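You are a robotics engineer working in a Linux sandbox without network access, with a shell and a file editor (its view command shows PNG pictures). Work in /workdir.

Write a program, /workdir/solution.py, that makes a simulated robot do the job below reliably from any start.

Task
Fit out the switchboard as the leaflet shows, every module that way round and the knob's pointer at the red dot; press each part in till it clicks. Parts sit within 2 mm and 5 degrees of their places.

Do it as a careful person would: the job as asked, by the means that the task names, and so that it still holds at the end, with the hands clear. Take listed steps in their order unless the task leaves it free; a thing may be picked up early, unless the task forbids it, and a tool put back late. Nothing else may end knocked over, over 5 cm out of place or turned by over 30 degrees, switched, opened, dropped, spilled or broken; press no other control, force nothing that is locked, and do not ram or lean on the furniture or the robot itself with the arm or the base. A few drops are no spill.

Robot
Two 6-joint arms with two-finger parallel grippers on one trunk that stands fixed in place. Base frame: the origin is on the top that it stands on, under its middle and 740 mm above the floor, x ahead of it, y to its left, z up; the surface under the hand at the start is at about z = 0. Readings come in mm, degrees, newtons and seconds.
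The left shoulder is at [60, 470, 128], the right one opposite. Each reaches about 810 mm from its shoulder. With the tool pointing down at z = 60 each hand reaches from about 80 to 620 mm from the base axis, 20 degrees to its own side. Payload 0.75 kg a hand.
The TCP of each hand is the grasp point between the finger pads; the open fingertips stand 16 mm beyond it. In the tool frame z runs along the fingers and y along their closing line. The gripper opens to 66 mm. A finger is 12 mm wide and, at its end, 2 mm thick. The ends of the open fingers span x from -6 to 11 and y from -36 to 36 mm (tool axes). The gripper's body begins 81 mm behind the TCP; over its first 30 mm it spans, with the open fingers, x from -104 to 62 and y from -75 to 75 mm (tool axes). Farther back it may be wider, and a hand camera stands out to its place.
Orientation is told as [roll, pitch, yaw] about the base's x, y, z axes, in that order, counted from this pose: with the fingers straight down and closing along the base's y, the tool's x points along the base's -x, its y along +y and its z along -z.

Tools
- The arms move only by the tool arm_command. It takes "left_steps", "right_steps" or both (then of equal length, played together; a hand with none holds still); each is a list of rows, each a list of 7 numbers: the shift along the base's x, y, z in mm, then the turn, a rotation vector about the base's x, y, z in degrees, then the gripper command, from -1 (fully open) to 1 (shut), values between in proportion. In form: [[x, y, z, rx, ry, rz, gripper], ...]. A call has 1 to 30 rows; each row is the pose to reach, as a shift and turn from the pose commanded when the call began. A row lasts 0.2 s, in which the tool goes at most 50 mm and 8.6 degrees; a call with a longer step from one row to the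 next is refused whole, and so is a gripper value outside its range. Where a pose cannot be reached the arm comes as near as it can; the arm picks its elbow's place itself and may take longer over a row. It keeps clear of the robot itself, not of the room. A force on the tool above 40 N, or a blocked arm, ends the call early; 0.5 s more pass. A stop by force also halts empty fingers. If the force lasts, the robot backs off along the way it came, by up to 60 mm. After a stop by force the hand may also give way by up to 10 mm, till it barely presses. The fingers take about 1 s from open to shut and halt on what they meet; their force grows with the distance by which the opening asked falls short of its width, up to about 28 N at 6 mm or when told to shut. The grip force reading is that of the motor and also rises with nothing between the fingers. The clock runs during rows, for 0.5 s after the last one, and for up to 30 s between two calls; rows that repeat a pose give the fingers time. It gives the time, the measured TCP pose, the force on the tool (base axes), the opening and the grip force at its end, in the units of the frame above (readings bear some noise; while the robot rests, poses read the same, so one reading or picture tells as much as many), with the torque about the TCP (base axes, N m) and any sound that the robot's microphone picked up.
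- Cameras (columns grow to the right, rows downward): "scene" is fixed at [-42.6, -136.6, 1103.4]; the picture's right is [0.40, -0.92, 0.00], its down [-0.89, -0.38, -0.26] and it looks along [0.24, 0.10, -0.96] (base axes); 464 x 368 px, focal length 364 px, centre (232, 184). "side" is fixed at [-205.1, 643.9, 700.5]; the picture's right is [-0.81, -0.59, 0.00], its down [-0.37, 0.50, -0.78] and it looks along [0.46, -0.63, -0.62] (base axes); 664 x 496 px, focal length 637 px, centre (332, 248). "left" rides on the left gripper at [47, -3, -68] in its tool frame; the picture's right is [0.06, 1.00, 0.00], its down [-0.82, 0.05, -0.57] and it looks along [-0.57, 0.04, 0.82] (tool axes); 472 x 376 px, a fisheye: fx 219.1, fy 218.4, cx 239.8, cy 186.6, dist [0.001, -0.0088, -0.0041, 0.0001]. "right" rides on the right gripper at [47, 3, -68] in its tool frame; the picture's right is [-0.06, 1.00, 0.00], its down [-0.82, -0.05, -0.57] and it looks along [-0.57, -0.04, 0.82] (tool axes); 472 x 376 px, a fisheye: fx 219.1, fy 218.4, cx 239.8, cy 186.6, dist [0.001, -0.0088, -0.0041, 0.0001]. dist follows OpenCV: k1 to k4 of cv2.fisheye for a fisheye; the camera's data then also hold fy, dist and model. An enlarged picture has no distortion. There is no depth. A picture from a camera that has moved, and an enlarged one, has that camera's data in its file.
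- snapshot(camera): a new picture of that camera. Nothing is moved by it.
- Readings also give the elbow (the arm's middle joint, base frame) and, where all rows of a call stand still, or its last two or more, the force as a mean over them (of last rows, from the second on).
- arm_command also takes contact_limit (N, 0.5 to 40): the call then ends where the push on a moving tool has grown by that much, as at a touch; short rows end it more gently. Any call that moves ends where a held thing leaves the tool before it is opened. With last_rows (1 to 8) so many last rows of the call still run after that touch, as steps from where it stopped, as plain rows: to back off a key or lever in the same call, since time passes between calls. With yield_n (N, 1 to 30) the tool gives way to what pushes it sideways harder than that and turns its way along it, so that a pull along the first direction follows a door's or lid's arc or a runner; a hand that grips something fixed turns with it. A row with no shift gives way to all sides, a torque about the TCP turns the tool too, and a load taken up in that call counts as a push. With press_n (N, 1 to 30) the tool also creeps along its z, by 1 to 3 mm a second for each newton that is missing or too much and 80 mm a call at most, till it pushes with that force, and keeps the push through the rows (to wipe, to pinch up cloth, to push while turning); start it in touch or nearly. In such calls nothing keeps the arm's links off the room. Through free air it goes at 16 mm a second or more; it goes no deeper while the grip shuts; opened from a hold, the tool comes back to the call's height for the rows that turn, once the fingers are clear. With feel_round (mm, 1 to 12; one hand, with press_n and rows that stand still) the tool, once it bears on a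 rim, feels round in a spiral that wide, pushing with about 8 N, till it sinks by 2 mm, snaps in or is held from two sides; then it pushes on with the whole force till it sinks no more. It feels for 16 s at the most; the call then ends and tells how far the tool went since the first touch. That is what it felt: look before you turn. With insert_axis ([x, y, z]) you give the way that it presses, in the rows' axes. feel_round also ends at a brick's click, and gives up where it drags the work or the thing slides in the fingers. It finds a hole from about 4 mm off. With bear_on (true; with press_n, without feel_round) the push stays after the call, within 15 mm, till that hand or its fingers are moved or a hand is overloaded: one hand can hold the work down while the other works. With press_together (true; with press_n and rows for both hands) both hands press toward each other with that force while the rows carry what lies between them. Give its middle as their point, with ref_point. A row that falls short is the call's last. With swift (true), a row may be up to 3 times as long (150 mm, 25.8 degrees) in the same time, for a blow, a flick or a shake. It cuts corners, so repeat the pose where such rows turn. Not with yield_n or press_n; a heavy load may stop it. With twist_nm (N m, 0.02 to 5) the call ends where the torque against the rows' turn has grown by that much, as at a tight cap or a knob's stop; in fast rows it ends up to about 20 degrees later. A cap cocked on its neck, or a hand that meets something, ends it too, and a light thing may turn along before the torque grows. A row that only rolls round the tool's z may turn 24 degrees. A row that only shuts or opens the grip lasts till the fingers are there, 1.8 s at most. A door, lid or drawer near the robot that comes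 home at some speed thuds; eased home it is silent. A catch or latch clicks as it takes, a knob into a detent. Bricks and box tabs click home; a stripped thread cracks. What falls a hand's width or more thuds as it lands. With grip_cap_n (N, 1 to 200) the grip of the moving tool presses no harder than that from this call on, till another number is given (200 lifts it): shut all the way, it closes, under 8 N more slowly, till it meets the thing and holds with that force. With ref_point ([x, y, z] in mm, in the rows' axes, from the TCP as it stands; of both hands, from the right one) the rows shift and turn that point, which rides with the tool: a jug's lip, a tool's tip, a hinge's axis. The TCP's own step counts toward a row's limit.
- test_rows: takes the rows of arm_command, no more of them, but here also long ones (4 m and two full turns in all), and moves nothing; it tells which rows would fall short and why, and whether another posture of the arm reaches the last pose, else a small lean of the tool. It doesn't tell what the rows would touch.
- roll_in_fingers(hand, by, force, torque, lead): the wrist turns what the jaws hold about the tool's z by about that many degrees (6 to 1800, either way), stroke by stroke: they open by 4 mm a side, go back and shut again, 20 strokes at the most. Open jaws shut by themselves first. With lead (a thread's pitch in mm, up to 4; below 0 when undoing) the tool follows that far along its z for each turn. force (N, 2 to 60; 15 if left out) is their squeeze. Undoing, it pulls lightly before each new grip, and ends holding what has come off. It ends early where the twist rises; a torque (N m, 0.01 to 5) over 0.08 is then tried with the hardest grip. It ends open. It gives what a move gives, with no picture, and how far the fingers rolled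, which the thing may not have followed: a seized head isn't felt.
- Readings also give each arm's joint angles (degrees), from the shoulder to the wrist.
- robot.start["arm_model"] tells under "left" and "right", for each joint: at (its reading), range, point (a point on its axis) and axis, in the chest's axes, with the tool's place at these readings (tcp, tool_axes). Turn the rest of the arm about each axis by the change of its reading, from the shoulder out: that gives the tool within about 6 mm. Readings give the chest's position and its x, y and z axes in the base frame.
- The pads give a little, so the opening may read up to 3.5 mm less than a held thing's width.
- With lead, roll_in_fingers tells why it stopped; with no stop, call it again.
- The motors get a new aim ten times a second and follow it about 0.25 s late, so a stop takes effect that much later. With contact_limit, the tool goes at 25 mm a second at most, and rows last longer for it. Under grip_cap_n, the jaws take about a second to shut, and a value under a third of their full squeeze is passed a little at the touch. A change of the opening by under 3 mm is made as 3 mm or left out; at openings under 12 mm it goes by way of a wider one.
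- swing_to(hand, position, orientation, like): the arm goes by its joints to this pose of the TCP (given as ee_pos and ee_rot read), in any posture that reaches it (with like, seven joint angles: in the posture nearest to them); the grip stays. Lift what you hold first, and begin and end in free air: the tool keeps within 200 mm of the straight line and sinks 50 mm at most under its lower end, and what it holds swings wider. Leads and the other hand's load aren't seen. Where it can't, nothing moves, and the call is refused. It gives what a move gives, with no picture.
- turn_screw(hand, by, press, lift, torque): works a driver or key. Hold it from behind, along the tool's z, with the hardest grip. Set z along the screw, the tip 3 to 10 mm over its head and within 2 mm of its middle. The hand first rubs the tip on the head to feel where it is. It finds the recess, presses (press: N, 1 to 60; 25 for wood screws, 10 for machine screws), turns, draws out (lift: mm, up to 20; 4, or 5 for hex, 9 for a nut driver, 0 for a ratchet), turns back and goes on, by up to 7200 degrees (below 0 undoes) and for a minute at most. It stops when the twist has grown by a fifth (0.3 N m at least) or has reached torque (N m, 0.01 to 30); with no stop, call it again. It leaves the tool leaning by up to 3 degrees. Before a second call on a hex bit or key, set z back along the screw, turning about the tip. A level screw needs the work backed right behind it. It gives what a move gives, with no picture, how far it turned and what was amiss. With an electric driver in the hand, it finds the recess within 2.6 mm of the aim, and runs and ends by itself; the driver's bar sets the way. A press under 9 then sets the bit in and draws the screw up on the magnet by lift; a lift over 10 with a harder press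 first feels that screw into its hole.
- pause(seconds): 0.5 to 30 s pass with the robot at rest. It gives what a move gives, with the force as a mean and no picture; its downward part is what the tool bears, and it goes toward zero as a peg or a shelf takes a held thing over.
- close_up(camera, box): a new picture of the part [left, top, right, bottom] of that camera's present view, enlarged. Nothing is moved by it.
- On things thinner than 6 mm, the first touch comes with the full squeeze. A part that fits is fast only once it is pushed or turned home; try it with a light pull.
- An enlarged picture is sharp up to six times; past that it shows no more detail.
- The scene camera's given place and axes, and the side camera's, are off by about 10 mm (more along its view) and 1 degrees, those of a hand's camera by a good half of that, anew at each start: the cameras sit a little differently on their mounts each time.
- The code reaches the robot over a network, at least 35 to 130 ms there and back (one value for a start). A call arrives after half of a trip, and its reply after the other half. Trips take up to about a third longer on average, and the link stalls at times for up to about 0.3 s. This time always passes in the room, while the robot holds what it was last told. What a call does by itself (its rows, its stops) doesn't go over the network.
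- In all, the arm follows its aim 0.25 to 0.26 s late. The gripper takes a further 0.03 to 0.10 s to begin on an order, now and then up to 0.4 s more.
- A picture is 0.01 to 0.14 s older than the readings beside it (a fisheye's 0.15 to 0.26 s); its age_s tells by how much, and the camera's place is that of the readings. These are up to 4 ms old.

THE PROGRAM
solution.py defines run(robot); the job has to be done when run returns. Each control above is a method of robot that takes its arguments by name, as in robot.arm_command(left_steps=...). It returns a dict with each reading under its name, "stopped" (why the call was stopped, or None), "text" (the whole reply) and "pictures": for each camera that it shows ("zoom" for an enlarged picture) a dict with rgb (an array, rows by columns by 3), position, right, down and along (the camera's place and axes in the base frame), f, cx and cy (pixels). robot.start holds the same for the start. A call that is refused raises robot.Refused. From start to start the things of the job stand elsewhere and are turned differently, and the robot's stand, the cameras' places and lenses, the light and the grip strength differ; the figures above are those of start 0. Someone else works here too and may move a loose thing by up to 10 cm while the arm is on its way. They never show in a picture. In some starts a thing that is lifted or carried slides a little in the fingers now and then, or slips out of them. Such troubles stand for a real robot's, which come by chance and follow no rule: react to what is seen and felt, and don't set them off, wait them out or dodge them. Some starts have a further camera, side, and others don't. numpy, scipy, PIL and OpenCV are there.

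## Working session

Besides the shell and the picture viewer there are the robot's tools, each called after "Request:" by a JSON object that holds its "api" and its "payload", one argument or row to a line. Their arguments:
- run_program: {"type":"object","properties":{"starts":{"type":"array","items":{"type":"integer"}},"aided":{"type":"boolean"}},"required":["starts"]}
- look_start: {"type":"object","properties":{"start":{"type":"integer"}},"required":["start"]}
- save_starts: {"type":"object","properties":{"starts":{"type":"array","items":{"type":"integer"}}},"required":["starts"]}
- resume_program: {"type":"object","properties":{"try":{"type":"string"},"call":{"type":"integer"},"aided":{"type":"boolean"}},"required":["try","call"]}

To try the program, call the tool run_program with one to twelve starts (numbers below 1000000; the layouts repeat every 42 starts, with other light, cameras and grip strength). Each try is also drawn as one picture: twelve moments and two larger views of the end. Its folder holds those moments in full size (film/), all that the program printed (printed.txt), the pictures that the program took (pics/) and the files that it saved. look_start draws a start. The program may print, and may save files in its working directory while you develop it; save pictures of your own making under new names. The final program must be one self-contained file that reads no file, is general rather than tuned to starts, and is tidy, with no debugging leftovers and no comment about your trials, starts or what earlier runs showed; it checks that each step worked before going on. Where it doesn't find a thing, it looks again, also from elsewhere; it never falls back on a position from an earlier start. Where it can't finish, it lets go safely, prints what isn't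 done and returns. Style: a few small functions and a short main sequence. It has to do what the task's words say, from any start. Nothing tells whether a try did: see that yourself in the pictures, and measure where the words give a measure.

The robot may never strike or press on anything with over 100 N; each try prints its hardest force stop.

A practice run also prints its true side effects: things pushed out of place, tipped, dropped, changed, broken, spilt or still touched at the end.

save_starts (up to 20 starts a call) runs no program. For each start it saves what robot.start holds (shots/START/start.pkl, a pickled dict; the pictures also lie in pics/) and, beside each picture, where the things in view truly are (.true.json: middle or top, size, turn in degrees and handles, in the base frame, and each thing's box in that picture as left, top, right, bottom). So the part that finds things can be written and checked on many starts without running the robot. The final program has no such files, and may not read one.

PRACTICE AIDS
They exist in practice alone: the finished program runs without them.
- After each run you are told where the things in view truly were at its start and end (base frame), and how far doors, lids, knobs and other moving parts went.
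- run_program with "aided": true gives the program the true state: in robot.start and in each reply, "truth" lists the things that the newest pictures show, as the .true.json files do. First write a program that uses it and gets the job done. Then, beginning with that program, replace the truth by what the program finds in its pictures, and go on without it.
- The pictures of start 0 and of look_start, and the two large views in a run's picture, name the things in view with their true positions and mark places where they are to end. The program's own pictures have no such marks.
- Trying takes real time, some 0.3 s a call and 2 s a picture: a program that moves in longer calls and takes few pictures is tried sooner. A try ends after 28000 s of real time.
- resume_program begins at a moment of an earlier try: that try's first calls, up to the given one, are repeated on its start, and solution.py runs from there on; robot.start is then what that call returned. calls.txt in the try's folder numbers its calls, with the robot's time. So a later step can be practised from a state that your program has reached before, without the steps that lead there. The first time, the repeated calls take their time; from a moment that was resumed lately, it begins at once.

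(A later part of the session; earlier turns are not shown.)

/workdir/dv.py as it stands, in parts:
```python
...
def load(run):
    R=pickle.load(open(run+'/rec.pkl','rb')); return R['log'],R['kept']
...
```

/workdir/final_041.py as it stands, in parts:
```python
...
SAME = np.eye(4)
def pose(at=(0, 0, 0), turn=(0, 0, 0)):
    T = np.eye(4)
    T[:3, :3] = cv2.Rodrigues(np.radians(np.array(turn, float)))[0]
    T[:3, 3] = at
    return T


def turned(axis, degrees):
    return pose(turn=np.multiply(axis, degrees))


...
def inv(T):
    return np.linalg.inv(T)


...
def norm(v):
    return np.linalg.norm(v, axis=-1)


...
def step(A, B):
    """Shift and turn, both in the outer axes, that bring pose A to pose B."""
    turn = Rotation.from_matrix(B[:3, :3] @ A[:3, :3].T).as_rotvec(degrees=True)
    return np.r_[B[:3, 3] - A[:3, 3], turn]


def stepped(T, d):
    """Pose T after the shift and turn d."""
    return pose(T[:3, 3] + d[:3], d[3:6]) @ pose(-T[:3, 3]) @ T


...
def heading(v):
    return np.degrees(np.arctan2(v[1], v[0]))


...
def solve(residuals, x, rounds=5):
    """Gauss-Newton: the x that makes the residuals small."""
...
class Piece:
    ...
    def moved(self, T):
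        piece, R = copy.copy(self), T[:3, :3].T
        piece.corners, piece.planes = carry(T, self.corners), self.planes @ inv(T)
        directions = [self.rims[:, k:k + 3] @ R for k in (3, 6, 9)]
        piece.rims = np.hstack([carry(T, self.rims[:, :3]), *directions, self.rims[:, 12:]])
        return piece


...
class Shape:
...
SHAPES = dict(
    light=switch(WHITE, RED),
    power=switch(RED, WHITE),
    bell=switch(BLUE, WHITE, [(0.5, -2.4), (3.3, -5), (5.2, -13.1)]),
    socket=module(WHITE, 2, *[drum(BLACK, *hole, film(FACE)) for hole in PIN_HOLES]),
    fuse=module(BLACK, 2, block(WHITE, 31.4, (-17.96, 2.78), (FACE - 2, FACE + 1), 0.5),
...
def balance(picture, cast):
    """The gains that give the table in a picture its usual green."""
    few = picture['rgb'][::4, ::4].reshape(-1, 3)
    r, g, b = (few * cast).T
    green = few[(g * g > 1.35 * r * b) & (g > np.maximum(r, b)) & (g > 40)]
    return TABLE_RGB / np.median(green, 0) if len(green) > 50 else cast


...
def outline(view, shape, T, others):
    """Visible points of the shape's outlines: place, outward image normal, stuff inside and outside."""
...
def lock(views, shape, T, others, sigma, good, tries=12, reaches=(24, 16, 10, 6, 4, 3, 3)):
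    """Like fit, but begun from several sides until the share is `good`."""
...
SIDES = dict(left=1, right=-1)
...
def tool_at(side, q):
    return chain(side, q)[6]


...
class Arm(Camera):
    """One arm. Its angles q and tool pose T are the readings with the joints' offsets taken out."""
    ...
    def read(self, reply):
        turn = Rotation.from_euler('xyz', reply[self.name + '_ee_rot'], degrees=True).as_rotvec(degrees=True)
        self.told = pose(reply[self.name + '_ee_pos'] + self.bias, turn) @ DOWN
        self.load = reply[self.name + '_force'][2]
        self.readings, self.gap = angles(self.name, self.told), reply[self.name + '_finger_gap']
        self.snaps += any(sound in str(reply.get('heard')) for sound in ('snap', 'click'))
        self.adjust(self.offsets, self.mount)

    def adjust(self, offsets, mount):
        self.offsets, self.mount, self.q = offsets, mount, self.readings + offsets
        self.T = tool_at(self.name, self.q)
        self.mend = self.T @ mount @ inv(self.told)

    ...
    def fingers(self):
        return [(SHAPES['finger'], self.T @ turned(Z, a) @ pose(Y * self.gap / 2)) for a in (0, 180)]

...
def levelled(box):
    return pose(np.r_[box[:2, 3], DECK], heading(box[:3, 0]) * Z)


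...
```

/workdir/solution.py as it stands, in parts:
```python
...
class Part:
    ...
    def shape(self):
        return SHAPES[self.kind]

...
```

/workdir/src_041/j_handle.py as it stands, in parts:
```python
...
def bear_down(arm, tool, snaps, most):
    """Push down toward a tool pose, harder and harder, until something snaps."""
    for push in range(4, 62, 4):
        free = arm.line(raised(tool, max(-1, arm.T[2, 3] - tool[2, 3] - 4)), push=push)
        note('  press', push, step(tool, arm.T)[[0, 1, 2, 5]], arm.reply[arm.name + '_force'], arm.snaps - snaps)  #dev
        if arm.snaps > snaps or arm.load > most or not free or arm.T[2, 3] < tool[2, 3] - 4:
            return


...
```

```bash
cd /workdir && cat > fing2.py <<'EOF'
import glob,re,pickle,numpy as np,cv2,os
from final_041 import *
np.set_printoptions(precision=1,suppress=True,linewidth=200)
out=pickle.load(open('fing.pkl','rb'))
V=np.array([v[6:9] for _,_,v,_ in out]); ax=np.array([[-.57,0,.82],[0,1,0],[-.82,0,-.57]]); print('along,right,down sd',(V@ax.T).std(0),'mean',(V@ax.T).mean(0))
D=np.array([np.median(r,0)[:3]-v[6:9] for _,_,v,r in out]); print(np.median(D,0))
for (run,side,v,res),d in zip(out,D):
    if norm(d-np.median(D,0))<2.5: continue
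    L=pickle.load(open(f'runs/{run}/cal.pkl','rb'))
    class R: start=L[0][2]
    arm=Arm(R,side); res=[]
    for n,kw,r in L[1:]:
        if n=='arm_command': arm.read(r)
        if n=='snapshot' and kw['camera']==side:
            p=r['pictures'][side]; p={**p,'rgb':cv2.imdecode(p['rgb'],1)}
            view=arm.view(p,balance(p,arm.cast)); view.T=inv(arm.T)@view.T
            pair=Shape(*[SHAPES['finger'].pieces[0].moved(turned(Z,a)@pose(Y*arm.gap/2)) for a in (0,180)])
            T0=inv(pose(v[6:9]+np.median(D,0),v[9:]))
            T,share=lock([view],pair,T0,[],(8,4,8,0.6,0.6,0.6),0.8,12)
            res.append(np.r_[step(SAME,inv(T)),share*100])
    res=np.array(res); m=np.median(res,0); print(run,side,v[6:9],'diff',m[:3]-v[6:9]-np.median(D,0),m[6],'sd',res.std(0)[:3])
    if '285' in run:
        im=np.uint8(np.clip(view.rgb,0,255)); im=cv2.resize(im,None,fx=2,fy=2,interpolation=cv2.INTER_CUBIC)
        for TT,c in ((inv(pose(v[6:9],v[9:])),(255,0,0)),(T,(0,255,255))):
            for u in outline(view,pair,TT,[])[2]: cv2.circle(im,tuple(np.int32(u*2+0.5).tolist()),1,c,-1)
        cv2.imwrite('v/fing285.png',im[...,::-1])
EOF
python3 fing2.py
```

```text
along,right,down sd [7.  3.3 3.8] mean [-0.2  0.3 -0.1]
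[-4.1 -0.2  4.2]
022_start61 left [-11.3   0.2   4.4] diff [ 0.5  0.3 -2.5] 80.73796463012695 sd [0.2 0.2 1.5]
023_start70 right [-20.    1.4  12.7] diff [ 0.8  0.  -3.3] 92.11527252197266 sd [0.8 0.8 0.4]
026_start79 right [-11.4  -1.8  11. ] diff [ 0.9 -0.2  0.2] 70.49140548706055 sd [0.2 0.1 1.7]
036_start211 right [0. 0. 0.] diff [-11.4  -0.9  11.2] 66.69468688964844 sd [1.7 1.8 4.4]
042_start285 left [ 17.8  -8.1 -13. ] diff [-0.9  1.9  5.5] 68.43362426757812 sd [3.4 2.2 1.5]
```

View /workdir/v/fing285.png

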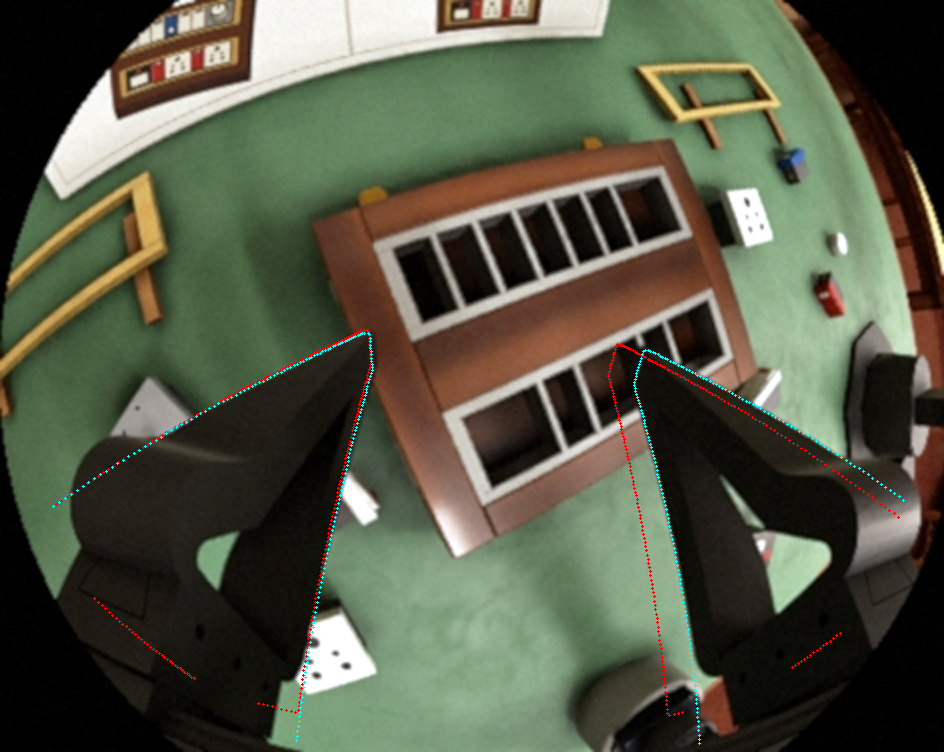

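```bash
cd /workdir && cat > calrep.py <<'EOF'
"""collect the sights of each recorded calibration by today's code, with finger fits"""
import glob,re,pickle,numpy as np,cv2,os,sys
from final_041 import *
import final_041 as F
out=pickle.load(open('fing.pkl','rb')); runs=sorted({o[0] for o in out})[int(sys.argv[1])::2]
res={}
for run in runs:
    L=pickle.load(open(f'runs/{run}/cal.pkl','rb'))
    tb=[t for t in L[0][2]['truth'] if 'box' in t['name']][0] if 'truth' in L[0][2] else None
    class R: start=L[0][2]
    arms={s:Arm(R,s) for s in SIDES}
    notes=open(f'runs/{run}/notes.txt').read().split('\n')
    cal=[l for l in notes if ' calibrated ' in l][0]; g=re.findall(r'\[([^\]]*)\]',cal)
    box=pose(np.array(g[0].split(),float),float(cal.split(']')[1].split()[0])*Z)
    l=[l for l in notes if re.match(r'\s*\d+ box ',l)][0]; first=levelled(pose(np.array(re.findall(r'\[([^\]]*)\]',l)[0].split(),float),float(l.split(']')[1].split()[0])*Z))
    for k,s in ((1,'left'),(2,'right')):
        v=np.array(g[k].split(),float); arms[s].adjust(v[:6],pose(v[6:9],v[9:]))
    sights=[];fing={s:[] for s in SIDES}
    for n,kw,r in L[1:]:
        if n=='arm_command':
            for a in arms.values(): a.read(r)
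        if n=='snapshot' and kw['camera'] in arms:
            arm=arms[kw['camera']]; p=r['pictures'][arm.name]; p={**p,'rgb':cv2.imdecode(p['rgb'],1)}
            view=arm.view(p,balance(p,arm.cast))
            b,share=lock([view],SHAPES['box'],box,arm.fingers(),(20,20,20,8,8,8),0.9)
            if share>0.82: sights.append((arm.name,arm.readings,inv(arm.T@arm.mount)@b))
    res[run]=dict(first=first,box=box,sights=sights,truth=tb)
    print(run,len(sights),flush=True)
pickle.dump(res,open(f'calrep{sys.argv[1]}.pkl','wb'))
EOF
(OMP_NUM_THREADS=1 timeout 550 python3 calrep.py 0 > c0.txt 2>&1 & OMP_NUM_THREADS=1 timeout 550 python3 calrep.py 1 > c1.txt 2>&1; wait); tail -3 c0.txt c1.txt; python3 -c "
import pickle; r=pickle.load(open('calrep0.pkl','rb')); print(list(r.values())[0]['truth'])"
```

```text
{'name': 'switch box', 'centre': [346.0, -63.0, 20.0], 'size': [240.0, 198.0, 40.0], 'yaw': 155.0, 'tilt': 0, 'foot_top_z': [0.0, 40.0]}tail: option used in invalid context -- 3
```

```bash
cd /workdir && wc -l c0.txt c1.txt && cat > calvar.py <<'EOF'
import pickle,numpy as np,sys
from final_041 import *
np.set_printoptions(precision=1,suppress=True,linewidth=200)
R={**pickle.load(open('calrep0.pkl','rb')),**pickle.load(open('calrep1.pkl','rb'))}
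fing={(r,s):np.median(x,0)[:3]-[-4.1,-.2,4.2] for r,s,v,x in pickle.load(open('fing.pkl','rb'))}
fing['042_start285','left']=np.array([17.8-.9,-8.1+1.9,-13+5.5]); fing['023_start70','right']=np.array([-19.2,1.4,9.4]); fing['026_start79','right']=np.array([-10.5,-2,11.2])
AX=np.array([[-.57,0,.82],[0,1,0],[-.82,0,-.57]])
def cal(sights,box,pj,pm,pb,rounds=3):
    def placed(x): return stepped(box,np.r_[x[:2],0,0,0,x[2]])
    def residuals(x):
        E=dict(zip(SIDES,x[3:].reshape(-1,12)))
        pri=[x[:3]/pb]+[np.r_[e[:6]/pj,AX@e[6:9]/pm,e[9:]/0.6] for e in E.values()]
        seen=[tool_at(a,q+E[a][:6])@pose(E[a][6:9],E[a][9:])@s for a,q,s in sights]
        return np.concatenate(pri+[step(placed(x),T)/[.5,.5,.5,.15,.15,.15] for T in seen])
    x=solve(residuals,np.zeros(27),rounds); return x,placed(x),norm(residuals(x))
if __name__=='__main__':
  for name,pj,pm,pb in [('now',[1.5,1,1,3,3,3],[4,4,4],[15,15,1.5]),('aniso',[1.5,1,1,3,3,3],[8,4,4],[15,15,1.5]),('tight',[1,.5,.5,3,3,3],[8,4,4],[10,10,1]),('loose',[1.5,2,2,3,3,3],[8,4,4],[15,15,1.5])]:
    D=[];B=[];N=[]
    for run,r in R.items():
        if '211' in run: continue
        x,b,n=cal(r['sights'],r['first'],np.array(pj),np.array(pm),np.array(pb),2); N.append(n)
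        if r['truth']: B.append(np.r_[b[:2,3]-r['truth']['centre'][:2],(heading(b[:3,0])-r['truth']['yaw']+90)%180-90])
        for k,s in enumerate(SIDES):
            d=x[3+12*k+6:3+12*k+9]-fing[run,s]; D.append(d)
            if '285' in run or run.endswith('t70'): print('   ',run,s,x[3+12*k:15+12*k],d,round(n,1),B[-1])
    D=np.array(D);B=np.array(B); print(name,'mount sd',D.std(0).round(2).tolist(),'max',np.abs(D).max(0),'box sd',np.median(np.abs(B),0)*1.48,'res',np.percentile(N,[50,100]),flush=True)
EOF
OMP_NUM_THREADS=1 timeout 550 python3 calvar.py
```

```text
 24 c0.txt
 23 c1.txt
 47 total
    042_start285 left [  1.4  -0.   -0.3  -2.4   2.9   1.7  17.8  -8.1 -12.9   0.2   0.5   0.1] [ 0.9 -1.9 -5.4] 10.1 [-12.6   0.2   1. ]
    042_start285 right [ 1.4  0.1  0.1 -2.4 -1.   0.7  0.7  3.7 -5.9  0.3 -0.2  0. ] [-0.5 -0.  -0.7] 10.1 [-12.6   0.2   1. ]
    023_start70 left [-1.   0.6 -0.5  3.6  0.9 -1.8  2.1  7.3  0.8  0.3  0.2 -0.1] [0.  0.3 0.2] 8.4 [-11.8   2.    0.2]
    023_start70 right [  0.9   0.5  -0.5  -1.6  -0.4   0.3 -20.    1.4  12.6   0.1  -0.3   0. ] [-0.8  0.   3.2] 8.4 [-11.8   2.    0.2]
now mount sd [0.49, 0.45, 1.08] max [1.3 1.9 5.4] box sd [13.7  5.1  0.6] res [ 7.3 11. ]
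    042_start285 left [  1.4   0.   -0.4  -2.4   2.9   1.7  17.8  -8.1 -13.1   0.2   0.5   0.1] [ 0.9 -1.9 -5.6] 9.0 [-12.6   0.3   1. ]
    042_start285 right [ 1.4  0.1  0.1 -2.4 -1.   0.7  0.7  3.7 -5.9  0.3 -0.2  0. ] [-0.5  0.  -0.8] 9.0 [-12.6   0.3   1. ]
    023_start70 left [-1.   0.6 -0.5  3.6  0.9 -1.8  2.1  7.3  0.8  0.3  0.2 -0.1] [0.  0.3 0.2] 7.0 [-11.8   2.    0.2]
    023_start70 right [  0.9   0.5  -0.5  -1.6  -0.4   0.3 -20.    1.5  12.8   0.1  -0.3   0. ] [-0.8  0.1  3.4] 7.0 [-11.8   2.    0.2]
aniso mount sd [0.49, 0.45, 1.12] max [1.3 1.9 5.6] box sd [13.6  5.2  0.6] res [ 7.  10.8]
    042_start285 left [  1.4  -0.   -0.3  -2.4   2.9   1.7  17.8  -8.1 -13.1   0.2   0.5   0.1] [ 0.9 -1.9 -5.6] 9.3 [-12.6   0.3   1. ]
    042_start285 right [ 1.4  0.1  0.1 -2.4 -1.   0.7  0.7  3.7 -5.9  0.3 -0.2  0. ] [-0.5  0.  -0.8] 9.3 [-12.6   0.3   1. ]
    023_start70 left [-1.   0.5 -0.5  3.6  0.9 -1.8  2.1  7.3  0.9  0.3  0.2 -0.1] [0.  0.3 0.2] 7.3 [-11.9   2.    0.2]
    023_start70 right [  0.9   0.4  -0.4  -1.6  -0.4   0.3 -20.    1.5  12.9   0.1  -0.3   0. ] [-0.8  0.1  3.5] 7.3 [-11.9   2.    0.2]
tight mount sd [0.49, 0.45, 1.12] max [1.3 1.9 5.6] box sd [13.6  5.2  0.7] res [ 7.3 11. ]
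    042_start285 left [  1.4   0.   -0.4  -2.4   2.9   1.7  17.8  -8.1 -13.1   0.2   0.5   0.1] [ 0.9 -1.9 -5.6] 9.0 [-12.6   0.2   1. ]
    042_start285 right [ 1.4  0.1  0.1 -2.4 -1.   0.7  0.7  3.7 -5.9  0.3 -0.2  0. ] [-0.5 -0.  -0.8] 9.0 [-12.6   0.2   1. ]
    023_start70 left [-1.   0.6 -0.5  3.6  0.9 -1.8  2.1  7.3  0.8  0.3  0.2 -0.1] [0.  0.3 0.2] 6.9 [-11.8   2.    0.2]
    023_start70 right [  0.9   0.5  -0.5  -1.6  -0.4   0.3 -20.    1.4  12.8   0.1  -0.3   0. ] [-0.8  0.   3.4] 6.9 [-11.8   2.    0.2]
loose mount sd [0.49, 0.45, 1.12] max [1.3 1.9 5.6] box sd [13.7  5.1  0.6] res [ 7.  10.8]
```

```bash
cd /workdir && sed -i 's/or not free or arm.T\[2, 3\] < tool\[2, 3\] - 4:/or not free or arm.T[2, 3] < tool[2, 3] - 9:/' src/j_handle.py && ./make.sh final && diff solution.py final_041.py; cp solution.py final_043.py; rm -rf src_043; cp -r src src_043
```

```text
1616 solution.py
1439c1439
<         if arm.snaps > snaps or arm.load > most or not free or arm.T[2, 3] < tool[2, 3] - 9:
---
>         if arm.snaps > snaps or arm.load > most or not free or arm.T[2, 3] < tool[2, 3] - 4:
```

Request:
{"api": "run_program", "payload": {
  "starts": [285,211,296,299,302,305,308,311,315,318,322,333]
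}}

```text
start 285: the program ran to its end; ended at 1609 s after 1254 calls; force stops 1, the hardest at 40 N; side effects: none; picture: runs/043_start285/film.png
truly, at the start (base frame, mm): switch box middle [331.0, -50.0, 20.0], turned -90.0 degrees; light switch module middle [196.0, -202.0, 10.0], turned -168.0 degrees; light switch module middle [285.0, 111.0, 10.0], turned 99.0 degrees; light switch module middle [167.0, 304.0, 10.0], turned 139.0 degrees; bell push module middle [375.0, -399.0, 10.0], turned -167.0 degrees; light switch module middle [10.0, 172.0, 10.0], turned -42.0 degrees; light switch module middle [129.0, -220.0, 10.0], turned 43.0 degrees; fan regulator module middle [345.0, 184.0, 20.0], turned 116.0 degrees; fuse module middle [78.0, -143.0, 15.0], turned 150.0 degrees; power switch module middle [257.0, 310.0, 10.0], turned 91.0 degrees; socket module middle [339.0, -241.0, 15.0], turned -94.0 degrees; power switch module middle [235.0, -380.0, 10.0], turned -60.0 degrees; socket module middle [204.0, 161.0, 15.0], turned -93.0 degrees; regulator knob middle [278.0, -444.0, 9.0], turned -47.0 degrees; cover frame middle [461.0, 254.0, 8.0], turned -86.0 degrees; cover frame middle [470.0, -320.0, 10.0], turned -85.0 degrees
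truly, at the end (base frame, mm): switch box middle [331.0, -50.0, 20.0], turned -90.0 degrees; light switch module middle [363.0, -61.0, 35.0], turned -90.0 degrees; light switch module middle [363.0, -16.0, 36.0], turned -90.0 degrees; light switch module middle [363.0, 29.0, 35.0], turned -90.0 degrees; bell push module middle [363.0, -39.0, 35.0], turned -90.0 degrees; light switch module middle [363.0, 7.0, 35.0], turned -90.0 degrees; light switch module middle [363.0, -83.0, 35.0], turned -90.0 degrees; fan regulator module middle [363.0, -117.0, 40.0], turned -90.0 degrees; fuse module middle [277.0, 18.0, 35.0], turned -90.0 degrees; power switch module middle [277.0, -16.0, 35.0], turned -90.0 degrees; socket module middle [277.0, -117.0, 35.0], turned -90.0 degrees; power switch module middle [277.0, -83.0, 35.0], turned -90.0 degrees; socket module middle [277.0, -50.0, 35.0], turned -90.0 degrees; regulator knob middle [363.0, -117.0, 58.0], turned -91.0 degrees; cover frame middle [277.0, -50.0, 44.0], turned -90.0 degrees; cover frame middle [363.0, -50.0, 44.0], turned -90.0 degrees

start 211: the program ran to its end; ended at 1598 s after 1140 calls; force stops 0; side effects: none; picture: runs/043_start211/film.png
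truly, at the start (base frame, mm): switch box middle [291.0, -135.0, 20.0], turned -83.0 degrees; light switch module middle [172.0, -379.0, 10.0], turned -128.0 degrees; light switch module middle [476.0, -47.0, 10.0], turned -105.0 degrees; light switch module middle [77.0, 114.0, 10.0], turned 59.0 degrees; bell push module middle [306.0, -456.0, 10.0], turned -147.0 degrees; light switch module middle [86.0, -78.0, 10.0], turned 82.0 degrees; light switch module middle [254.0, -369.0, 10.0], turned 152.0 degrees; fan regulator module middle [337.0, 171.0, 20.0], turned -93.0 degrees; fuse module middle [51.0, -278.0, 15.0], turned 39.0 degrees; power switch module middle [310.0, 46.0, 10.0], turned 19.0 degrees; socket module middle [349.0, -334.0, 15.0], turned -90.0 degrees; power switch module middle [192.0, -496.0, 10.0], turned 156.0 degrees; socket module middle [208.0, 60.0, 15.0], turned 78.0 degrees; regulator knob middle [343.0, -519.0, 9.0], turned -16.0 degrees; cover frame middle [442.0, 141.0, 12.0], turned -87.0 degrees; cover frame middle [515.0, -448.0, 8.0], turned -118.0 degrees
truly, at the end (base frame, mm): switch box middle [291.0, -135.0, 20.0], turned -83.0 degrees; light switch module middle [328.0, -165.0, 35.0], turned -83.0 degrees; light switch module middle [316.0, -75.0, 35.0], turned -83.0 degrees; light switch module middle [313.0, -53.0, 35.0], turned -83.0 degrees; bell push module middle [322.0, -120.0, 35.0], turned -83.0 degrees; light switch module middle [319.0, -98.0, 36.0], turned -83.0 degrees; light switch module middle [325.0, -142.0, 35.0], turned -83.0 degrees; fan regulator module middle [332.0, -198.0, 40.0], turned -83.0 degrees; fuse module middle [229.0, -75.0, 35.0], turned -83.0 degrees; power switch module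 middle [234.0, -109.0, 35.0], turned -83.0 degrees; socket module middle [246.0, -209.0, 35.0], turned -83.0 degrees; power switch module middle [242.0, -176.0, 35.0], turned -83.0 degrees; socket module middle [238.0, -142.0, 35.0], turned -83.0 degrees; regulator knob middle [332.0, -198.0, 58.0], turned -83.0 degrees; cover frame middle [323.0, -131.0, 44.0], turned -83.0 degrees; cover frame middle [238.0, -142.0, 44.0], turned -83.0 degrees

start 296: the program ran to its end; ended at 1396 s after 1090 calls; force stops 0; side effects: none; picture: runs/043_start296/film.png
truly, at the start (base frame, mm): switch box middle [335.0, 14.0, 20.0], turned -91.0 degrees; light switch module middle [282.0, -194.0, 10.0], turned -77.0 degrees; light switch module middle [398.0, 191.0, 10.0], turned 95.0 degrees; light switch module middle [198.0, 383.0, 10.0], turned -131.0 degrees; bell push module middle [346.0, -284.0, 10.0], turned -86.0 degrees; light switch module middle [236.0, 202.0, 10.0], turned -137.0 degrees; light switch module middle [233.0, -280.0, 10.0], turned 66.0 degrees; fan regulator module middle [290.0, 304.0, 20.0], turned 174.0 degrees; fuse module middle [170.0, -10.0, 15.0], turned -110.0 degrees; power switch module middle [359.0, 415.0, 10.0], turned -128.0 degrees; socket module middle [362.0, -156.0, 15.0], turned 178.0 degrees; power switch module middle [100.0, -87.0, 10.0], turned -50.0 degrees; socket module middle [320.0, 237.0, 15.0], turned 12.0 degrees; regulator knob middle [173.0, -390.0, 9.0], turned 28.0 degrees; cover frame middle [442.0, 347.0, 12.0], turned -95.0 degrees; cover frame middle [440.0, -240.0, 12.0], turned -90.0 degrees
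truly, at the end (base frame, mm): switch box middle [334.0, 14.0, 20.0], turned -91.0 degrees; light switch module middle [366.0, 2.0, 36.0], turned -91.0 degrees; light switch module middle [367.0, 47.0, 35.0], turned -91.0 degrees; light switch module middle [368.0, 92.0, 35.0], turned -91.0 degrees; bell push module middle [366.0, 25.0, 35.0], turned -91.0 degrees; light switch module middle [367.0, 70.0, 35.0], turned -91.0 degrees; light switch module middle [366.0, -20.0, 35.0], turned -91.0 degrees; fan regulator module middle [365.0, -54.0, 40.0], turned -91.0 degrees; fuse module middle [282.0, 82.0, 35.0], turned -91.0 degrees; power switch module middle [281.0, 49.0, 35.0], turned -91.0 degrees; socket module middle [279.0, -53.0, 35.0], turned -91.0 degrees; power switch module middle [280.0, -19.0, 35.0], turned -91.0 degrees; socket module middle [280.0, 15.0, 35.0], turned -91.0 degrees; regulator knob middle [365.0, -54.0, 58.0], turned -89.0 degrees; cover frame middle [366.0, 13.0, 44.0], turned -91.0 degrees; cover frame middle [280.0, 15.0, 44.0], turned -91.0 degrees

start 299: the program ran to its end; ended at 1180 s after 930 calls; force stops 0; side effects: none; picture: runs/043_start299/film.png
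truly, at the start (base frame, mm): switch box middle [355.0, 29.0, 20.0], turned 5.0 degrees; light switch module middle [240.0, -126.0, 10.0], turned -10.0 degrees; light switch module middle [383.0, 202.0, 10.0], turned -121.0 degrees; light switch module middle [100.0, 184.0, 10.0], turned 81.0 degrees; bell push module middle [327.0, -280.0, 10.0], turned 75.0 degrees; light switch module middle [195.0, 159.0, 10.0], turned 7.0 degrees; light switch module middle [220.0, -257.0, 15.0], turned -87.0 degrees; fan regulator module middle [274.0, 393.0, 20.0], turned -44.0 degrees; fuse module middle [153.0, -99.0, 15.0], turned -21.0 degrees; power switch module middle [256.0, 297.0, 10.0], turned -83.0 degrees; socket module middle [320.0, -157.0, 15.0], turned -18.0 degrees; power switch module middle [63.0, -199.0, 10.0], turned 55.0 degrees; socket module middle [277.0, 230.0, 15.0], turned -118.0 degrees; regulator knob middle [320.0, -350.0, 9.0], turned -144.0 degrees; cover frame middle [479.0, 317.0, 10.0], turned -87.0 degrees; cover frame middle [446.0, -231.0, 12.0], turned -86.0 degrees
truly, at the end (base frame, mm): switch box middle [355.0, 29.0, 20.0], turned 5.0 degrees; light switch module middle [297.0, 56.0, 35.0], turned 5.0 degrees; light switch module middle [386.0, 63.0, 35.0], turned 5.0 degrees; light switch module middle [364.0, 61.0, 35.0], turned 5.0 degrees; bell push module middle [341.0, 60.0, 35.0], turned 5.0 degrees; light switch module middle [319.0, 58.0, 35.0], turned 5.0 degrees; light switch module middle [274.0, 54.0, 35.0], turned 5.0 degrees; fan regulator module middle [420.0, 66.0, 40.0], turned 5.0 degrees; fuse module middle [293.0, -31.0, 35.0], turned 5.0 degrees; power switch module middle [393.0, -22.0, 35.0], turned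 5.0 degrees; socket module middle [360.0, -25.0, 35.0], turned 5.0 degrees; power switch module middle [326.0, -28.0, 35.0], turned 5.0 degrees; socket module middle [427.0, -19.0, 35.0], turned 5.0 degrees; regulator knob middle [420.0, 66.0, 58.0], turned 5.0 degrees; cover frame middle [353.0, 61.0, 44.0], turned -175.0 degrees; cover frame middle [360.0, -25.0, 44.0], turned 5.0 degrees

start 302: the program ran to its end; ended at 1139 s after 935 calls; force stops 0; side effects: none; picture: runs/043_start302/film.png
truly, at the start (base frame, mm): switch box middle [231.0, 0.0, 20.0], turned -90.0 degrees; light switch module middle [156.0, -164.0, 10.0], turned -176.0 degrees; light switch module middle [230.0, 170.0, 10.0], turned -119.0 degrees; light switch module middle [92.0, 242.0, 10.0], turned -133.0 degrees; bell push module middle [237.0, -297.0, 15.0], turned -87.0 degrees; light switch module middle [82.0, 162.0, 10.0], turned 174.0 degrees; light switch module middle [140.0, -259.0, 10.0], turned 160.0 degrees; fan regulator module middle [261.0, 323.0, 20.0], turned 177.0 degrees; fuse module middle [70.0, -126.0, 15.0], turned -5.0 degrees; power switch module middle [153.0, 317.0, 10.0], turned 140.0 degrees; socket module middle [262.0, -228.0, 15.0], turned 103.0 degrees; power switch module middle [-54.0, -207.0, 10.0], turned 45.0 degrees; socket module middle [88.0, 51.0, 15.0], turned -162.0 degrees; regulator knob middle [159.0, -348.0, 9.0], turned -135.0 degrees; cover frame middle [387.0, 259.0, 8.0], turned -101.0 degrees; cover frame middle [352.0, -298.0, 12.0], turned -88.0 degrees
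truly, at the end (base frame, mm): switch box middle [231.0, 0.0, 20.0], turned -90.0 degrees; light switch module middle [264.0, 56.0, 35.0], turned -90.0 degrees; light switch module middle [264.0, 79.0, 35.0], turned -90.0 degrees; light switch module middle [263.0, -11.0, 36.0], turned -90.0 degrees; bell push module middle [263.0, 11.0, 36.0], turned -90.0 degrees; light switch module middle [263.0, -34.0, 35.0], turned -90.0 degrees; light switch module middle [264.0, 34.0, 35.0], turned -90.0 degrees; fan regulator module middle [263.0, -67.0, 40.0], turned -90.0 degrees; fuse module middle [177.0, 68.0, 35.0], turned -90.0 degrees; power switch module middle [177.0, 34.0, 35.0], turned -90.0 degrees; socket module middle [177.0, -67.0, 35.0], turned -90.0 degrees; power switch module middle [178.0, -34.0, 35.0], turned -90.0 degrees; socket module middle [177.0, 0.0, 35.0], turned -90.0 degrees; regulator knob middle [263.0, -67.0, 58.0], turned -89.0 degrees; cover frame middle [177.0, 0.0, 44.0], turned -90.0 degrees; cover frame middle [263.0, 0.0, 44.0], turned -90.0 degrees

start 305: the program ran to its end; ended at 1184 s after 971 calls; force stops 0; side effects: none; picture: runs/043_start305/film.png
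truly, at the start (base frame, mm): switch box middle [195.0, 24.0, 20.0], turned -175.0 degrees; light switch module middle [142.0, -166.0, 10.0], turned -128.0 degrees; light switch module middle [223.0, 212.0, 10.0], turned -3.0 degrees; light switch module middle [5.0, 322.0, 10.0], turned -35.0 degrees; bell push module middle [103.0, -234.0, 15.0], turned -96.0 degrees; light switch module middle [-22.0, 132.0, 10.0], turned 135.0 degrees; light switch module middle [201.0, -223.0, 15.0], turned -90.0 degrees; fan regulator module middle [181.0, 324.0, 20.0], turned -86.0 degrees; fuse module middle [-41.0, -165.0, 15.0], turned -108.0 degrees; power switch module middle [106.0, 300.0, 15.0], turned -76.0 degrees; socket module middle [233.0, -130.0, 15.0], turned -13.0 degrees; power switch module middle [-53.0, -226.0, 15.0], turned -87.0 degrees; socket module middle [101.0, 215.0, 15.0], turned -87.0 degrees; regulator knob middle [172.0, -307.0, 9.0], turned -47.0 degrees; cover frame middle [289.0, 278.0, 12.0], turned -87.0 degrees; cover frame middle [305.0, -295.0, 12.0], turned -81.0 degrees
truly, at the end (base frame, mm): switch box middle [195.0, 24.0, 20.0], turned -175.0 degrees; light switch module middle [186.0, -9.0, 35.0], turned -175.0 degrees; light switch module middle [254.0, -3.0, 35.0], turned -175.0 degrees; light switch module middle [276.0, -1.0, 35.0], turned -175.0 degrees; bell push module middle [209.0, -7.0, 35.0], turned -175.0 degrees; light switch module middle [231.0, -5.0, 35.0], turned -175.0 degrees; light switch module middle [164.0, -10.0, 35.0], turned -175.0 degrees; fan regulator module middle [130.0, -14.0, 40.0], turned -175.0 degrees; fuse module middle [257.0, 84.0, 35.0], turned -175.0 degrees; power switch module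 middle [223.0, 81.0, 35.0], turned -175.0 degrees; socket module middle [123.0, 72.0, 35.0], turned -175.0 degrees; power switch module middle [156.0, 74.0, 35.0], turned -175.0 degrees; socket module middle [190.0, 78.0, 35.0], turned -175.0 degrees; regulator knob middle [130.0, -14.0, 58.0], turned -174.0 degrees; cover frame middle [190.0, 78.0, 44.0], turned 5.0 degrees; cover frame middle [198.0, -8.0, 44.0], turned 5.0 degrees

start 308: the program ran to its end; ended at 1434 s after 1111 calls; force stops 0; side effects: none; picture: runs/043_start308/film.png
truly, at the start (base frame, mm): switch box middle [328.0, 44.0, 20.0], turned -119.0 degrees; light switch module middle [196.0, -175.0, 10.0], turned 0.0 degrees; light switch module middle [372.0, 274.0, 15.0], turned -89.0 degrees; light switch module middle [173.0, 343.0, 10.0], turned -139.0 degrees; bell push module middle [283.0, -153.0, 10.0], turned -170.0 degrees; light switch module middle [108.0, 59.0, 10.0], turned 37.0 degrees; light switch module middle [317.0, -289.0, 10.0], turned -33.0 degrees; fan regulator module middle [339.0, 346.0, 20.0], turned 147.0 degrees; fuse module middle [118.0, -130.0, 15.0], turned -107.0 degrees; power switch module middle [250.0, 360.0, 15.0], turned -112.0 degrees; socket module middle [354.0, -174.0, 15.0], turned 57.0 degrees; power switch module middle [93.0, -291.0, 10.0], turned 146.0 degrees; socket module middle [259.0, 256.0, 15.0], turned -132.0 degrees; regulator knob middle [358.0, -427.0, 9.0], turned 35.0 degrees; cover frame middle [442.0, 320.0, 12.0], turned -90.0 degrees; cover frame middle [449.0, -260.0, 12.0], turned -81.0 degrees
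truly, at the end (base frame, mm): switch box middle [328.0, 44.0, 20.0], turned -119.0 degrees; light switch module middle [373.0, 58.0, 35.0], turned -119.0 degrees; light switch module middle [395.0, 97.0, 35.0], turned -119.0 degrees; light switch module middle [340.0, -1.0, 35.0], turned -119.0 degrees; bell push module middle [362.0, 38.0, 36.0], turned -119.0 degrees; light switch module middle [384.0, 77.0, 35.0], turned -119.0 degrees; light switch module middle [351.0, 18.0, 35.0], turned -119.0 degrees; fan regulator module middle [323.0, -31.0, 40.0], turned -119.0 degrees; fuse module middle [315.0, 129.0, 35.0], turned -119.0 degrees; power switch module middle [298.0, 100.0, 35.0], turned -119.0 degrees; socket module middle [248.0, 12.0, 35.0], turned -119.0 degrees; power switch module middle [265.0, 41.0, 35.0], turned -119.0 degrees; socket module middle [281.0, 70.0, 35.0], turned -119.0 degrees; regulator knob middle [323.0, -31.0, 58.0], turned -120.0 degrees; cover frame middle [281.0, 70.0, 44.0], turned -119.0 degrees; cover frame middle [356.0, 28.0, 44.0], turned -120.0 degrees

start 311: the program ran to its end; ended at 1243 s after 976 calls; force stops 0; side effects: none; picture: runs/043_start311/film.png
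truly, at the start (base frame, mm): switch box middle [368.0, 53.0, 20.0], turned -86.0 degrees; light switch module middle [190.0, -123.0, 10.0], turned 20.0 degrees; light switch module middle [294.0, 240.0, 10.0], turned -6.0 degrees; light switch module middle [200.0, 382.0, 10.0], turned -52.0 degrees; bell push module middle [349.0, -226.0, 10.0], turned -164.0 degrees; light switch module middle [14.0, 151.0, 10.0], turned -4.0 degrees; light switch module middle [183.0, -332.0, 10.0], turned 174.0 degrees; fan regulator module middle [361.0, 285.0, 20.0], turned 5.0 degrees; fuse module middle [198.0, -35.0, 15.0], turned 21.0 degrees; power switch module middle [367.0, 350.0, 10.0], turned -168.0 degrees; socket module middle [339.0, -136.0, 15.0], turned 100.0 degrees; power switch module middle [155.0, -206.0, 10.0], turned -133.0 degrees; socket module middle [168.0, 191.0, 15.0], turned -74.0 degrees; regulator knob middle [255.0, -283.0, 9.0], turned 134.0 degrees; cover frame middle [481.0, 332.0, 8.0], turned -89.0 degrees; cover frame middle [454.0, -226.0, 12.0], turned -94.0 degrees
truly, at the end (base frame, mm): switch box middle [369.0, 52.0, 20.0], turned -86.0 degrees; light switch module middle [401.0, 43.0, 35.0], turned -86.0 degrees; light switch module middle [396.0, 111.0, 35.0], turned -86.0 degrees; light switch module middle [395.0, 133.0, 35.0], turned -86.0 degrees; bell push module middle [400.0, 66.0, 35.0], turned -86.0 degrees; light switch module middle [398.0, 88.0, 35.0], turned -86.0 degrees; light switch module middle [403.0, 21.0, 35.0], turned -86.0 degrees; fan regulator module middle [406.0, -13.0, 40.0], turned -86.0 degrees; fuse module middle [310.0, 115.0, 35.0], turned -86.0 degrees; power switch module middle [313.0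, 82.0, 35.0], turned -86.0 degrees; socket module middle [320.0, -19.0, 35.0], turned -86.0 degrees; power switch module middle [317.0, 14.0, 35.0], turned -86.0 degrees; socket module middle [315.0, 48.0, 35.0], turned -86.0 degrees; regulator knob middle [406.0, -13.0, 58.0], turned -84.0 degrees; cover frame middle [401.0, 55.0, 44.0], turned -86.0 degrees; cover frame middle [315.0, 48.0, 44.0], turned -86.0 degrees

start 315: the program ran to its end; ended at 1244 s after 947 calls; force stops 0; side effects: none; picture: runs/043_start315/film.png
truly, at the start (base frame, mm): switch box middle [308.0, 26.0, 20.0], turned -3.0 degrees; light switch module middle [165.0, -200.0, 10.0], turned -57.0 degrees; light switch module middle [309.0, 232.0, 15.0], turned -105.0 degrees; light switch module middle [165.0, 306.0, 10.0], turned -164.0 degrees; bell push module middle [303.0, -229.0, 10.0], turned 3.0 degrees; light switch module middle [105.0, 27.0, 10.0], turned 177.0 degrees; light switch module middle [248.0, -326.0, 10.0], turned 167.0 degrees; fan regulator module middle [262.0, 320.0, 20.0], turned 44.0 degrees; fuse module middle [60.0, -164.0, 15.0], turned 112.0 degrees; power switch module middle [118.0, 227.0, 10.0], turned 157.0 degrees; socket module middle [291.0, -132.0, 15.0], turned 124.0 degrees; power switch module middle [-1.0, -289.0, 10.0], turned 112.0 degrees; socket module middle [231.0, 173.0, 15.0], turned -82.0 degrees; regulator knob middle [284.0, -427.0, 9.0], turned -174.0 degrees; cover frame middle [405.0, 279.0, 12.0], turned -103.0 degrees; cover frame middle [408.0, -301.0, 12.0], turned -72.0 degrees
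truly, at the end (base frame, mm): switch box middle [309.0, 26.0, 20.0], turned -3.0 degrees; light switch module middle [322.0, 57.0, 35.0], turned -3.0 degrees; light switch module middle [254.0, 61.0, 35.0], turned -3.0 degrees; light switch module middle [232.0, 62.0, 35.0], turned -3.0 degrees; bell push module middle [299.0, 58.0, 35.0], turned -3.0 degrees; light switch module middle [277.0, 59.0, 35.0], turned -3.0 degrees; light switch module middle [344.0, 56.0, 35.0], turned -3.0 degrees; fan regulator module middle [378.0, 54.0, 40.0], turned -3.0 degrees; fuse module middle [238.0, -24.0, 35.0], turned -3.0 degrees; power switch module middle [272.0, -26.0, 35.0], turned -3.0 degrees; socket module middle [373.0, -32.0, 35.0], turned -3.0 degrees; power switch module middle [340.0, -29.0, 35.0], turned -3.0 degrees; socket module middle [306.0, -28.0, 35.0], turned -3.0 degrees; regulator knob middle [378.0, 54.0, 58.0], turned -4.0 degrees; cover frame middle [311.0, 58.0, 44.0], turned 177.0 degrees; cover frame middle [306.0, -28.0, 44.0], turned -3.0 degrees

start 318: the program ran to its end; ended at 1329 s after 954 calls; force stops 0; side effects: none; picture: runs/043_start318/film.png
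truly, at the start (base frame, mm): switch box middle [285.0, 8.0, 20.0], turned -89.0 degrees; light switch module middle [130.0, -179.0, 15.0], turned -66.0 degrees; light switch module middle [320.0, 176.0, 10.0], turned 30.0 degrees; light switch module middle [116.0, 288.0, 10.0], turned -48.0 degrees; bell push module middle [252.0, -303.0, 10.0], turned -154.0 degrees; light switch module middle [53.0, 167.0, 10.0], turned -100.0 degrees; light switch module middle [161.0, -273.0, 10.0], turned -114.0 degrees; fan regulator module middle [214.0, 217.0, 20.0], turned 140.0 degrees; fuse module middle [35.0, -110.0, 15.0], turned 45.0 degrees; power switch module middle [275.0, 288.0, 15.0], turned -96.0 degrees; socket module middle [292.0, -188.0, 15.0], turned 140.0 degrees; power switch module middle [66.0, -252.0, 10.0], turned 124.0 degrees; socket module middle [124.0, 179.0, 15.0], turned -97.0 degrees; regulator knob middle [176.0, -380.0, 9.0], turned 157.0 degrees; cover frame middle [414.0, 278.0, 9.0], turned -83.0 degrees; cover frame middle [379.0, -271.0, 12.0], turned -92.0 degrees
truly, at the end (base frame, mm): switch box middle [285.0, 8.0, 20.0], turned -89.0 degrees; light switch module middle [317.0, -3.0, 35.0], turned -89.0 degrees; light switch module middle [316.0, 65.0, 35.0], turned -89.0 degrees; light switch module middle [316.0, 87.0, 35.0], turned -89.0 degrees; bell push module middle [316.0, 20.0, 35.0], turned -89.0 degrees; light switch module middle [317.0, 42.0, 35.0], turned -89.0 degrees; light switch module middle [317.0, -25.0, 35.0], turned -89.0 degrees; fan regulator module middle [318.0, -59.0, 40.0], turned -89.0 degrees; fuse module middle [230.0, 75.0, 35.0], turned -89.0 degrees; power switch module middle [231.0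, 41.0, 35.0], turned -89.0 degrees; socket module middle [232.0, -60.0, 35.0], turned -89.0 degrees; power switch module middle [231.0, -27.0, 35.0], turned -89.0 degrees; socket module middle [231.0, 7.0, 35.0], turned -89.0 degrees; regulator knob middle [318.0, -59.0, 58.0], turned -90.0 degrees; cover frame middle [317.0, 8.0, 44.0], turned -89.0 degrees; cover frame middle [231.0, 7.0, 44.0], turned -89.0 degrees

start 322: the program ran to its end; ended at 1308 s after 1008 calls; force stops 0; side effects: none; picture: runs/043_start322/film.png
truly, at the start (base frame, mm): switch box middle [308.0, 61.0, 20.0], turned -88.0 degrees; light switch module middle [238.0, -157.0, 10.0], turned 177.0 degrees; light switch module middle [334.0, 232.0, 10.0], turned -144.0 degrees; light switch module middle [231.0, 435.0, 10.0], turned -21.0 degrees; bell push module middle [326.0, -187.0, 10.0], turned 35.0 degrees; light switch module middle [20.0, 129.0, 10.0], turned -75.0 degrees; light switch module middle [231.0, -249.0, 10.0], turned -145.0 degrees; fan regulator module middle [232.0, 238.0, 20.0], turned -59.0 degrees; fuse module middle [93.0, -147.0, 15.0], turned -98.0 degrees; power switch module middle [228.0, 347.0, 10.0], turned 47.0 degrees; socket module middle [467.0, -74.0, 15.0], turned -132.0 degrees; power switch module middle [65.0, -225.0, 10.0], turned 3.0 degrees; socket module middle [109.0, 126.0, 15.0], turned -15.0 degrees; regulator knob middle [315.0, -316.0, 9.0], turned -119.0 degrees; cover frame middle [436.0, 318.0, 12.0], turned -94.0 degrees; cover frame middle [445.0, -237.0, 12.0], turned -94.0 degrees
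truly, at the end (base frame, mm): switch box middle [308.0, 61.0, 20.0], turned -88.0 degrees; light switch module middle [340.0, 51.0, 35.0], turned -88.0 degrees; light switch module middle [338.0, 118.0, 35.0], turned -88.0 degrees; light switch module middle [338.0, 141.0, 35.0], turned -88.0 degrees; bell push module middle [340.0, 73.0, 35.0], turned -88.0 degrees; light switch module middle [339.0, 96.0, 35.0], turned -88.0 degrees; light switch module middle [341.0, 29.0, 35.0], turned -88.0 degrees; fan regulator module middle [342.0, -5.0, 40.0], turned -88.0 degrees; fuse module middle [252.0, 127.0, 35.0], turned -88.0 degrees; power switch module middle [253.0, 93.0, 35.0], turned -88.0 degrees; socket module middle [256.0, -8.0, 35.0], turned -88.0 degrees; power switch module middle [255.0, 26.0, 35.0], turned -88.0 degrees; socket module middle [254.0, 59.0, 35.0], turned -88.0 degrees; regulator knob middle [342.0, -5.0, 58.0], turned -87.0 degrees; cover frame middle [340.0, 62.0, 44.0], turned -88.0 degrees; cover frame middle [254.0, 59.0, 44.0], turned -88.0 degrees

start 333: the program ran to its end; ended at 1301 s after 997 calls; force stops 0; side effects: none; picture: runs/043_start333/film.png
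truly, at the start (base frame, mm): switch box middle [330.0, -46.0, 20.0], turned -89.0 degrees; light switch module middle [146.0, -96.0, 10.0], turned 119.0 degrees; light switch module middle [341.0, 121.0, 15.0], turned -114.0 degrees; light switch module middle [129.0, 246.0, 10.0], turned 152.0 degrees; bell push module middle [323.0, -404.0, 10.0], turned -166.0 degrees; light switch module middle [165.0, 70.0, 10.0], turned 131.0 degrees; light switch module middle [207.0, -207.0, 10.0], turned -4.0 degrees; fan regulator module middle [352.0, 198.0, 20.0], turned -83.0 degrees; fuse module middle [139.0, -258.0, 15.0], turned 3.0 degrees; power switch module middle [254.0, 275.0, 15.0], turned -84.0 degrees; socket module middle [328.0, -242.0, 15.0], turned 3.0 degrees; power switch module middle [258.0, -292.0, 10.0], turned -145.0 degrees; socket module middle [261.0, 145.0, 15.0], turned -112.0 degrees; regulator knob middle [248.0, -356.0, 9.0], turned -79.0 degrees; cover frame middle [481.0, 253.0, 8.0], turned -95.0 degrees; cover frame middle [435.0, -334.0, 12.0], turned -93.0 degrees
truly, at the end (base frame, mm): switch box middle [330.0, -47.0, 20.0], turned -89.0 degrees; light switch module middle [362.0, -58.0, 35.0], turned -89.0 degrees; light switch module middle [361.0, 10.0, 35.0], turned -89.0 degrees; light switch module middle [361.0, 32.0, 35.0], turned -89.0 degrees; bell push module middle [361.0, -35.0, 35.0], turned -89.0 degrees; light switch module middle [362.0, -13.0, 35.0], turned -89.0 degrees; light switch module middle [362.0, -80.0, 35.0], turned -89.0 degrees; fan regulator module middle [363.0, -114.0, 40.0], turned -89.0 degrees; fuse module middle [275.0, 20.0, 35.0], turned -89.0 degrees; power switch module middle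 [275.0, -14.0, 35.0], turned -89.0 degrees; socket module middle [277.0, -115.0, 35.0], turned -89.0 degrees; power switch module middle [276.0, -81.0, 35.0], turned -90.0 degrees; socket module middle [276.0, -48.0, 35.0], turned -89.0 degrees; regulator knob middle [363.0, -114.0, 58.0], turned -89.0 degrees; cover frame middle [362.0, -46.0, 44.0], turned -89.0 degrees; cover frame middle [276.0, -48.0, 44.0], turned -89.0 degrees
```

```bash
cd /workdir; cmp solution.py final_043.py && echo same; wc -c runs/043_*/printed.txt | tail -1; awk 'length>120' solution.py | wc -l; grep -nE 'note\(|keep\(|#dev|truth|open\(|pickle' solution.py; grep -n '#' solution.py | grep -v -e '-----' | cut -c1-135; ls runs/043_start302/pics | tail -8; python3 - <<'EOF'
import glob,cv2,numpy as np
ims=[]
for d in sorted(glob.glob('/workdir/runs/043_*')):
    f=sorted(glob.glob(d+'/film/*.png'))[-1]; im=cv2.imread(f); h,w=im.shape[:2]
    c=im[int(.0*h):int(.8*h),int(.3*w):int(.92*w)]; c=cv2.resize(c,(400,410),interpolation=cv2.INTER_CUBIC)
    cv2.putText(c,d.split('start')[1],(5,400),0,0.8,(0,255,255),2); ims.append(c)
print(h,w)
cv2.imwrite('/workdir/v/ends043.png',np.vstack([np.hstack(ims[i:i+4]) for i in (0,4,8)]))
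EOF
```

```text
same
0 total
0
95:UPRIGHT = 10  # added to a stuff on faces that do not look up
185:BODY, FACE = 19.84, 28.94  # where a module's cap begins and ends
186:DECK, ROW = 40, 43  # the box's height, and its rows' distance from its middle
187:PITCH, DEPTH = 22.5, 25  # of a narrow bay
235:# Per stuff: mean and spread of (log brightness, greenness, warmth).
445:GIVE = np.array([0.2, 0.2, 0.12, 0.7, 0.35, 0.7])  # degrees per N m
779:MARGINS, CROWDING = (3, 6, 12, 21), (np.inf, 3, 1.2, 0.4)  # the cost of passing things by less than each margin
958:            if refusals % 2 and depth[1:3].max() < -30:  # the robot's own body may be in the way of the first lift
1015:# The leaflet's steps: each kind of part with its places in the box's frame.
1041:        self.box, self.board, self.leaflet = None, SHAPES['box'], None  # the board is the box with what is fitted
1042:        self.wall = far_edge(self.scene.wide) - 25  # the hands stay short of this x
1043:        self.parts, self.last = [], None  # the loose parts, and the one that was put down last
1044:        self.bare, self.empty = np.zeros(GRID.shape[:2], np.uint8), []  # free cells; spots that proved to hold no part
1045:        self.goal, self.failed = SAME, []  # the tool pose now aimed at, and those at which something went wrong
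1186:    if floor:  # on the box it may also be sunk in a bay, or lie askew
1478:    if part.kind == 'knob':  # it spins freely, so it is pushed on while the fingers still hold it
970_left.json
970_left.png
972_left.json
972_left.png
974_left.json
974_left.png
988_left.json
988_left.png
400 640
```

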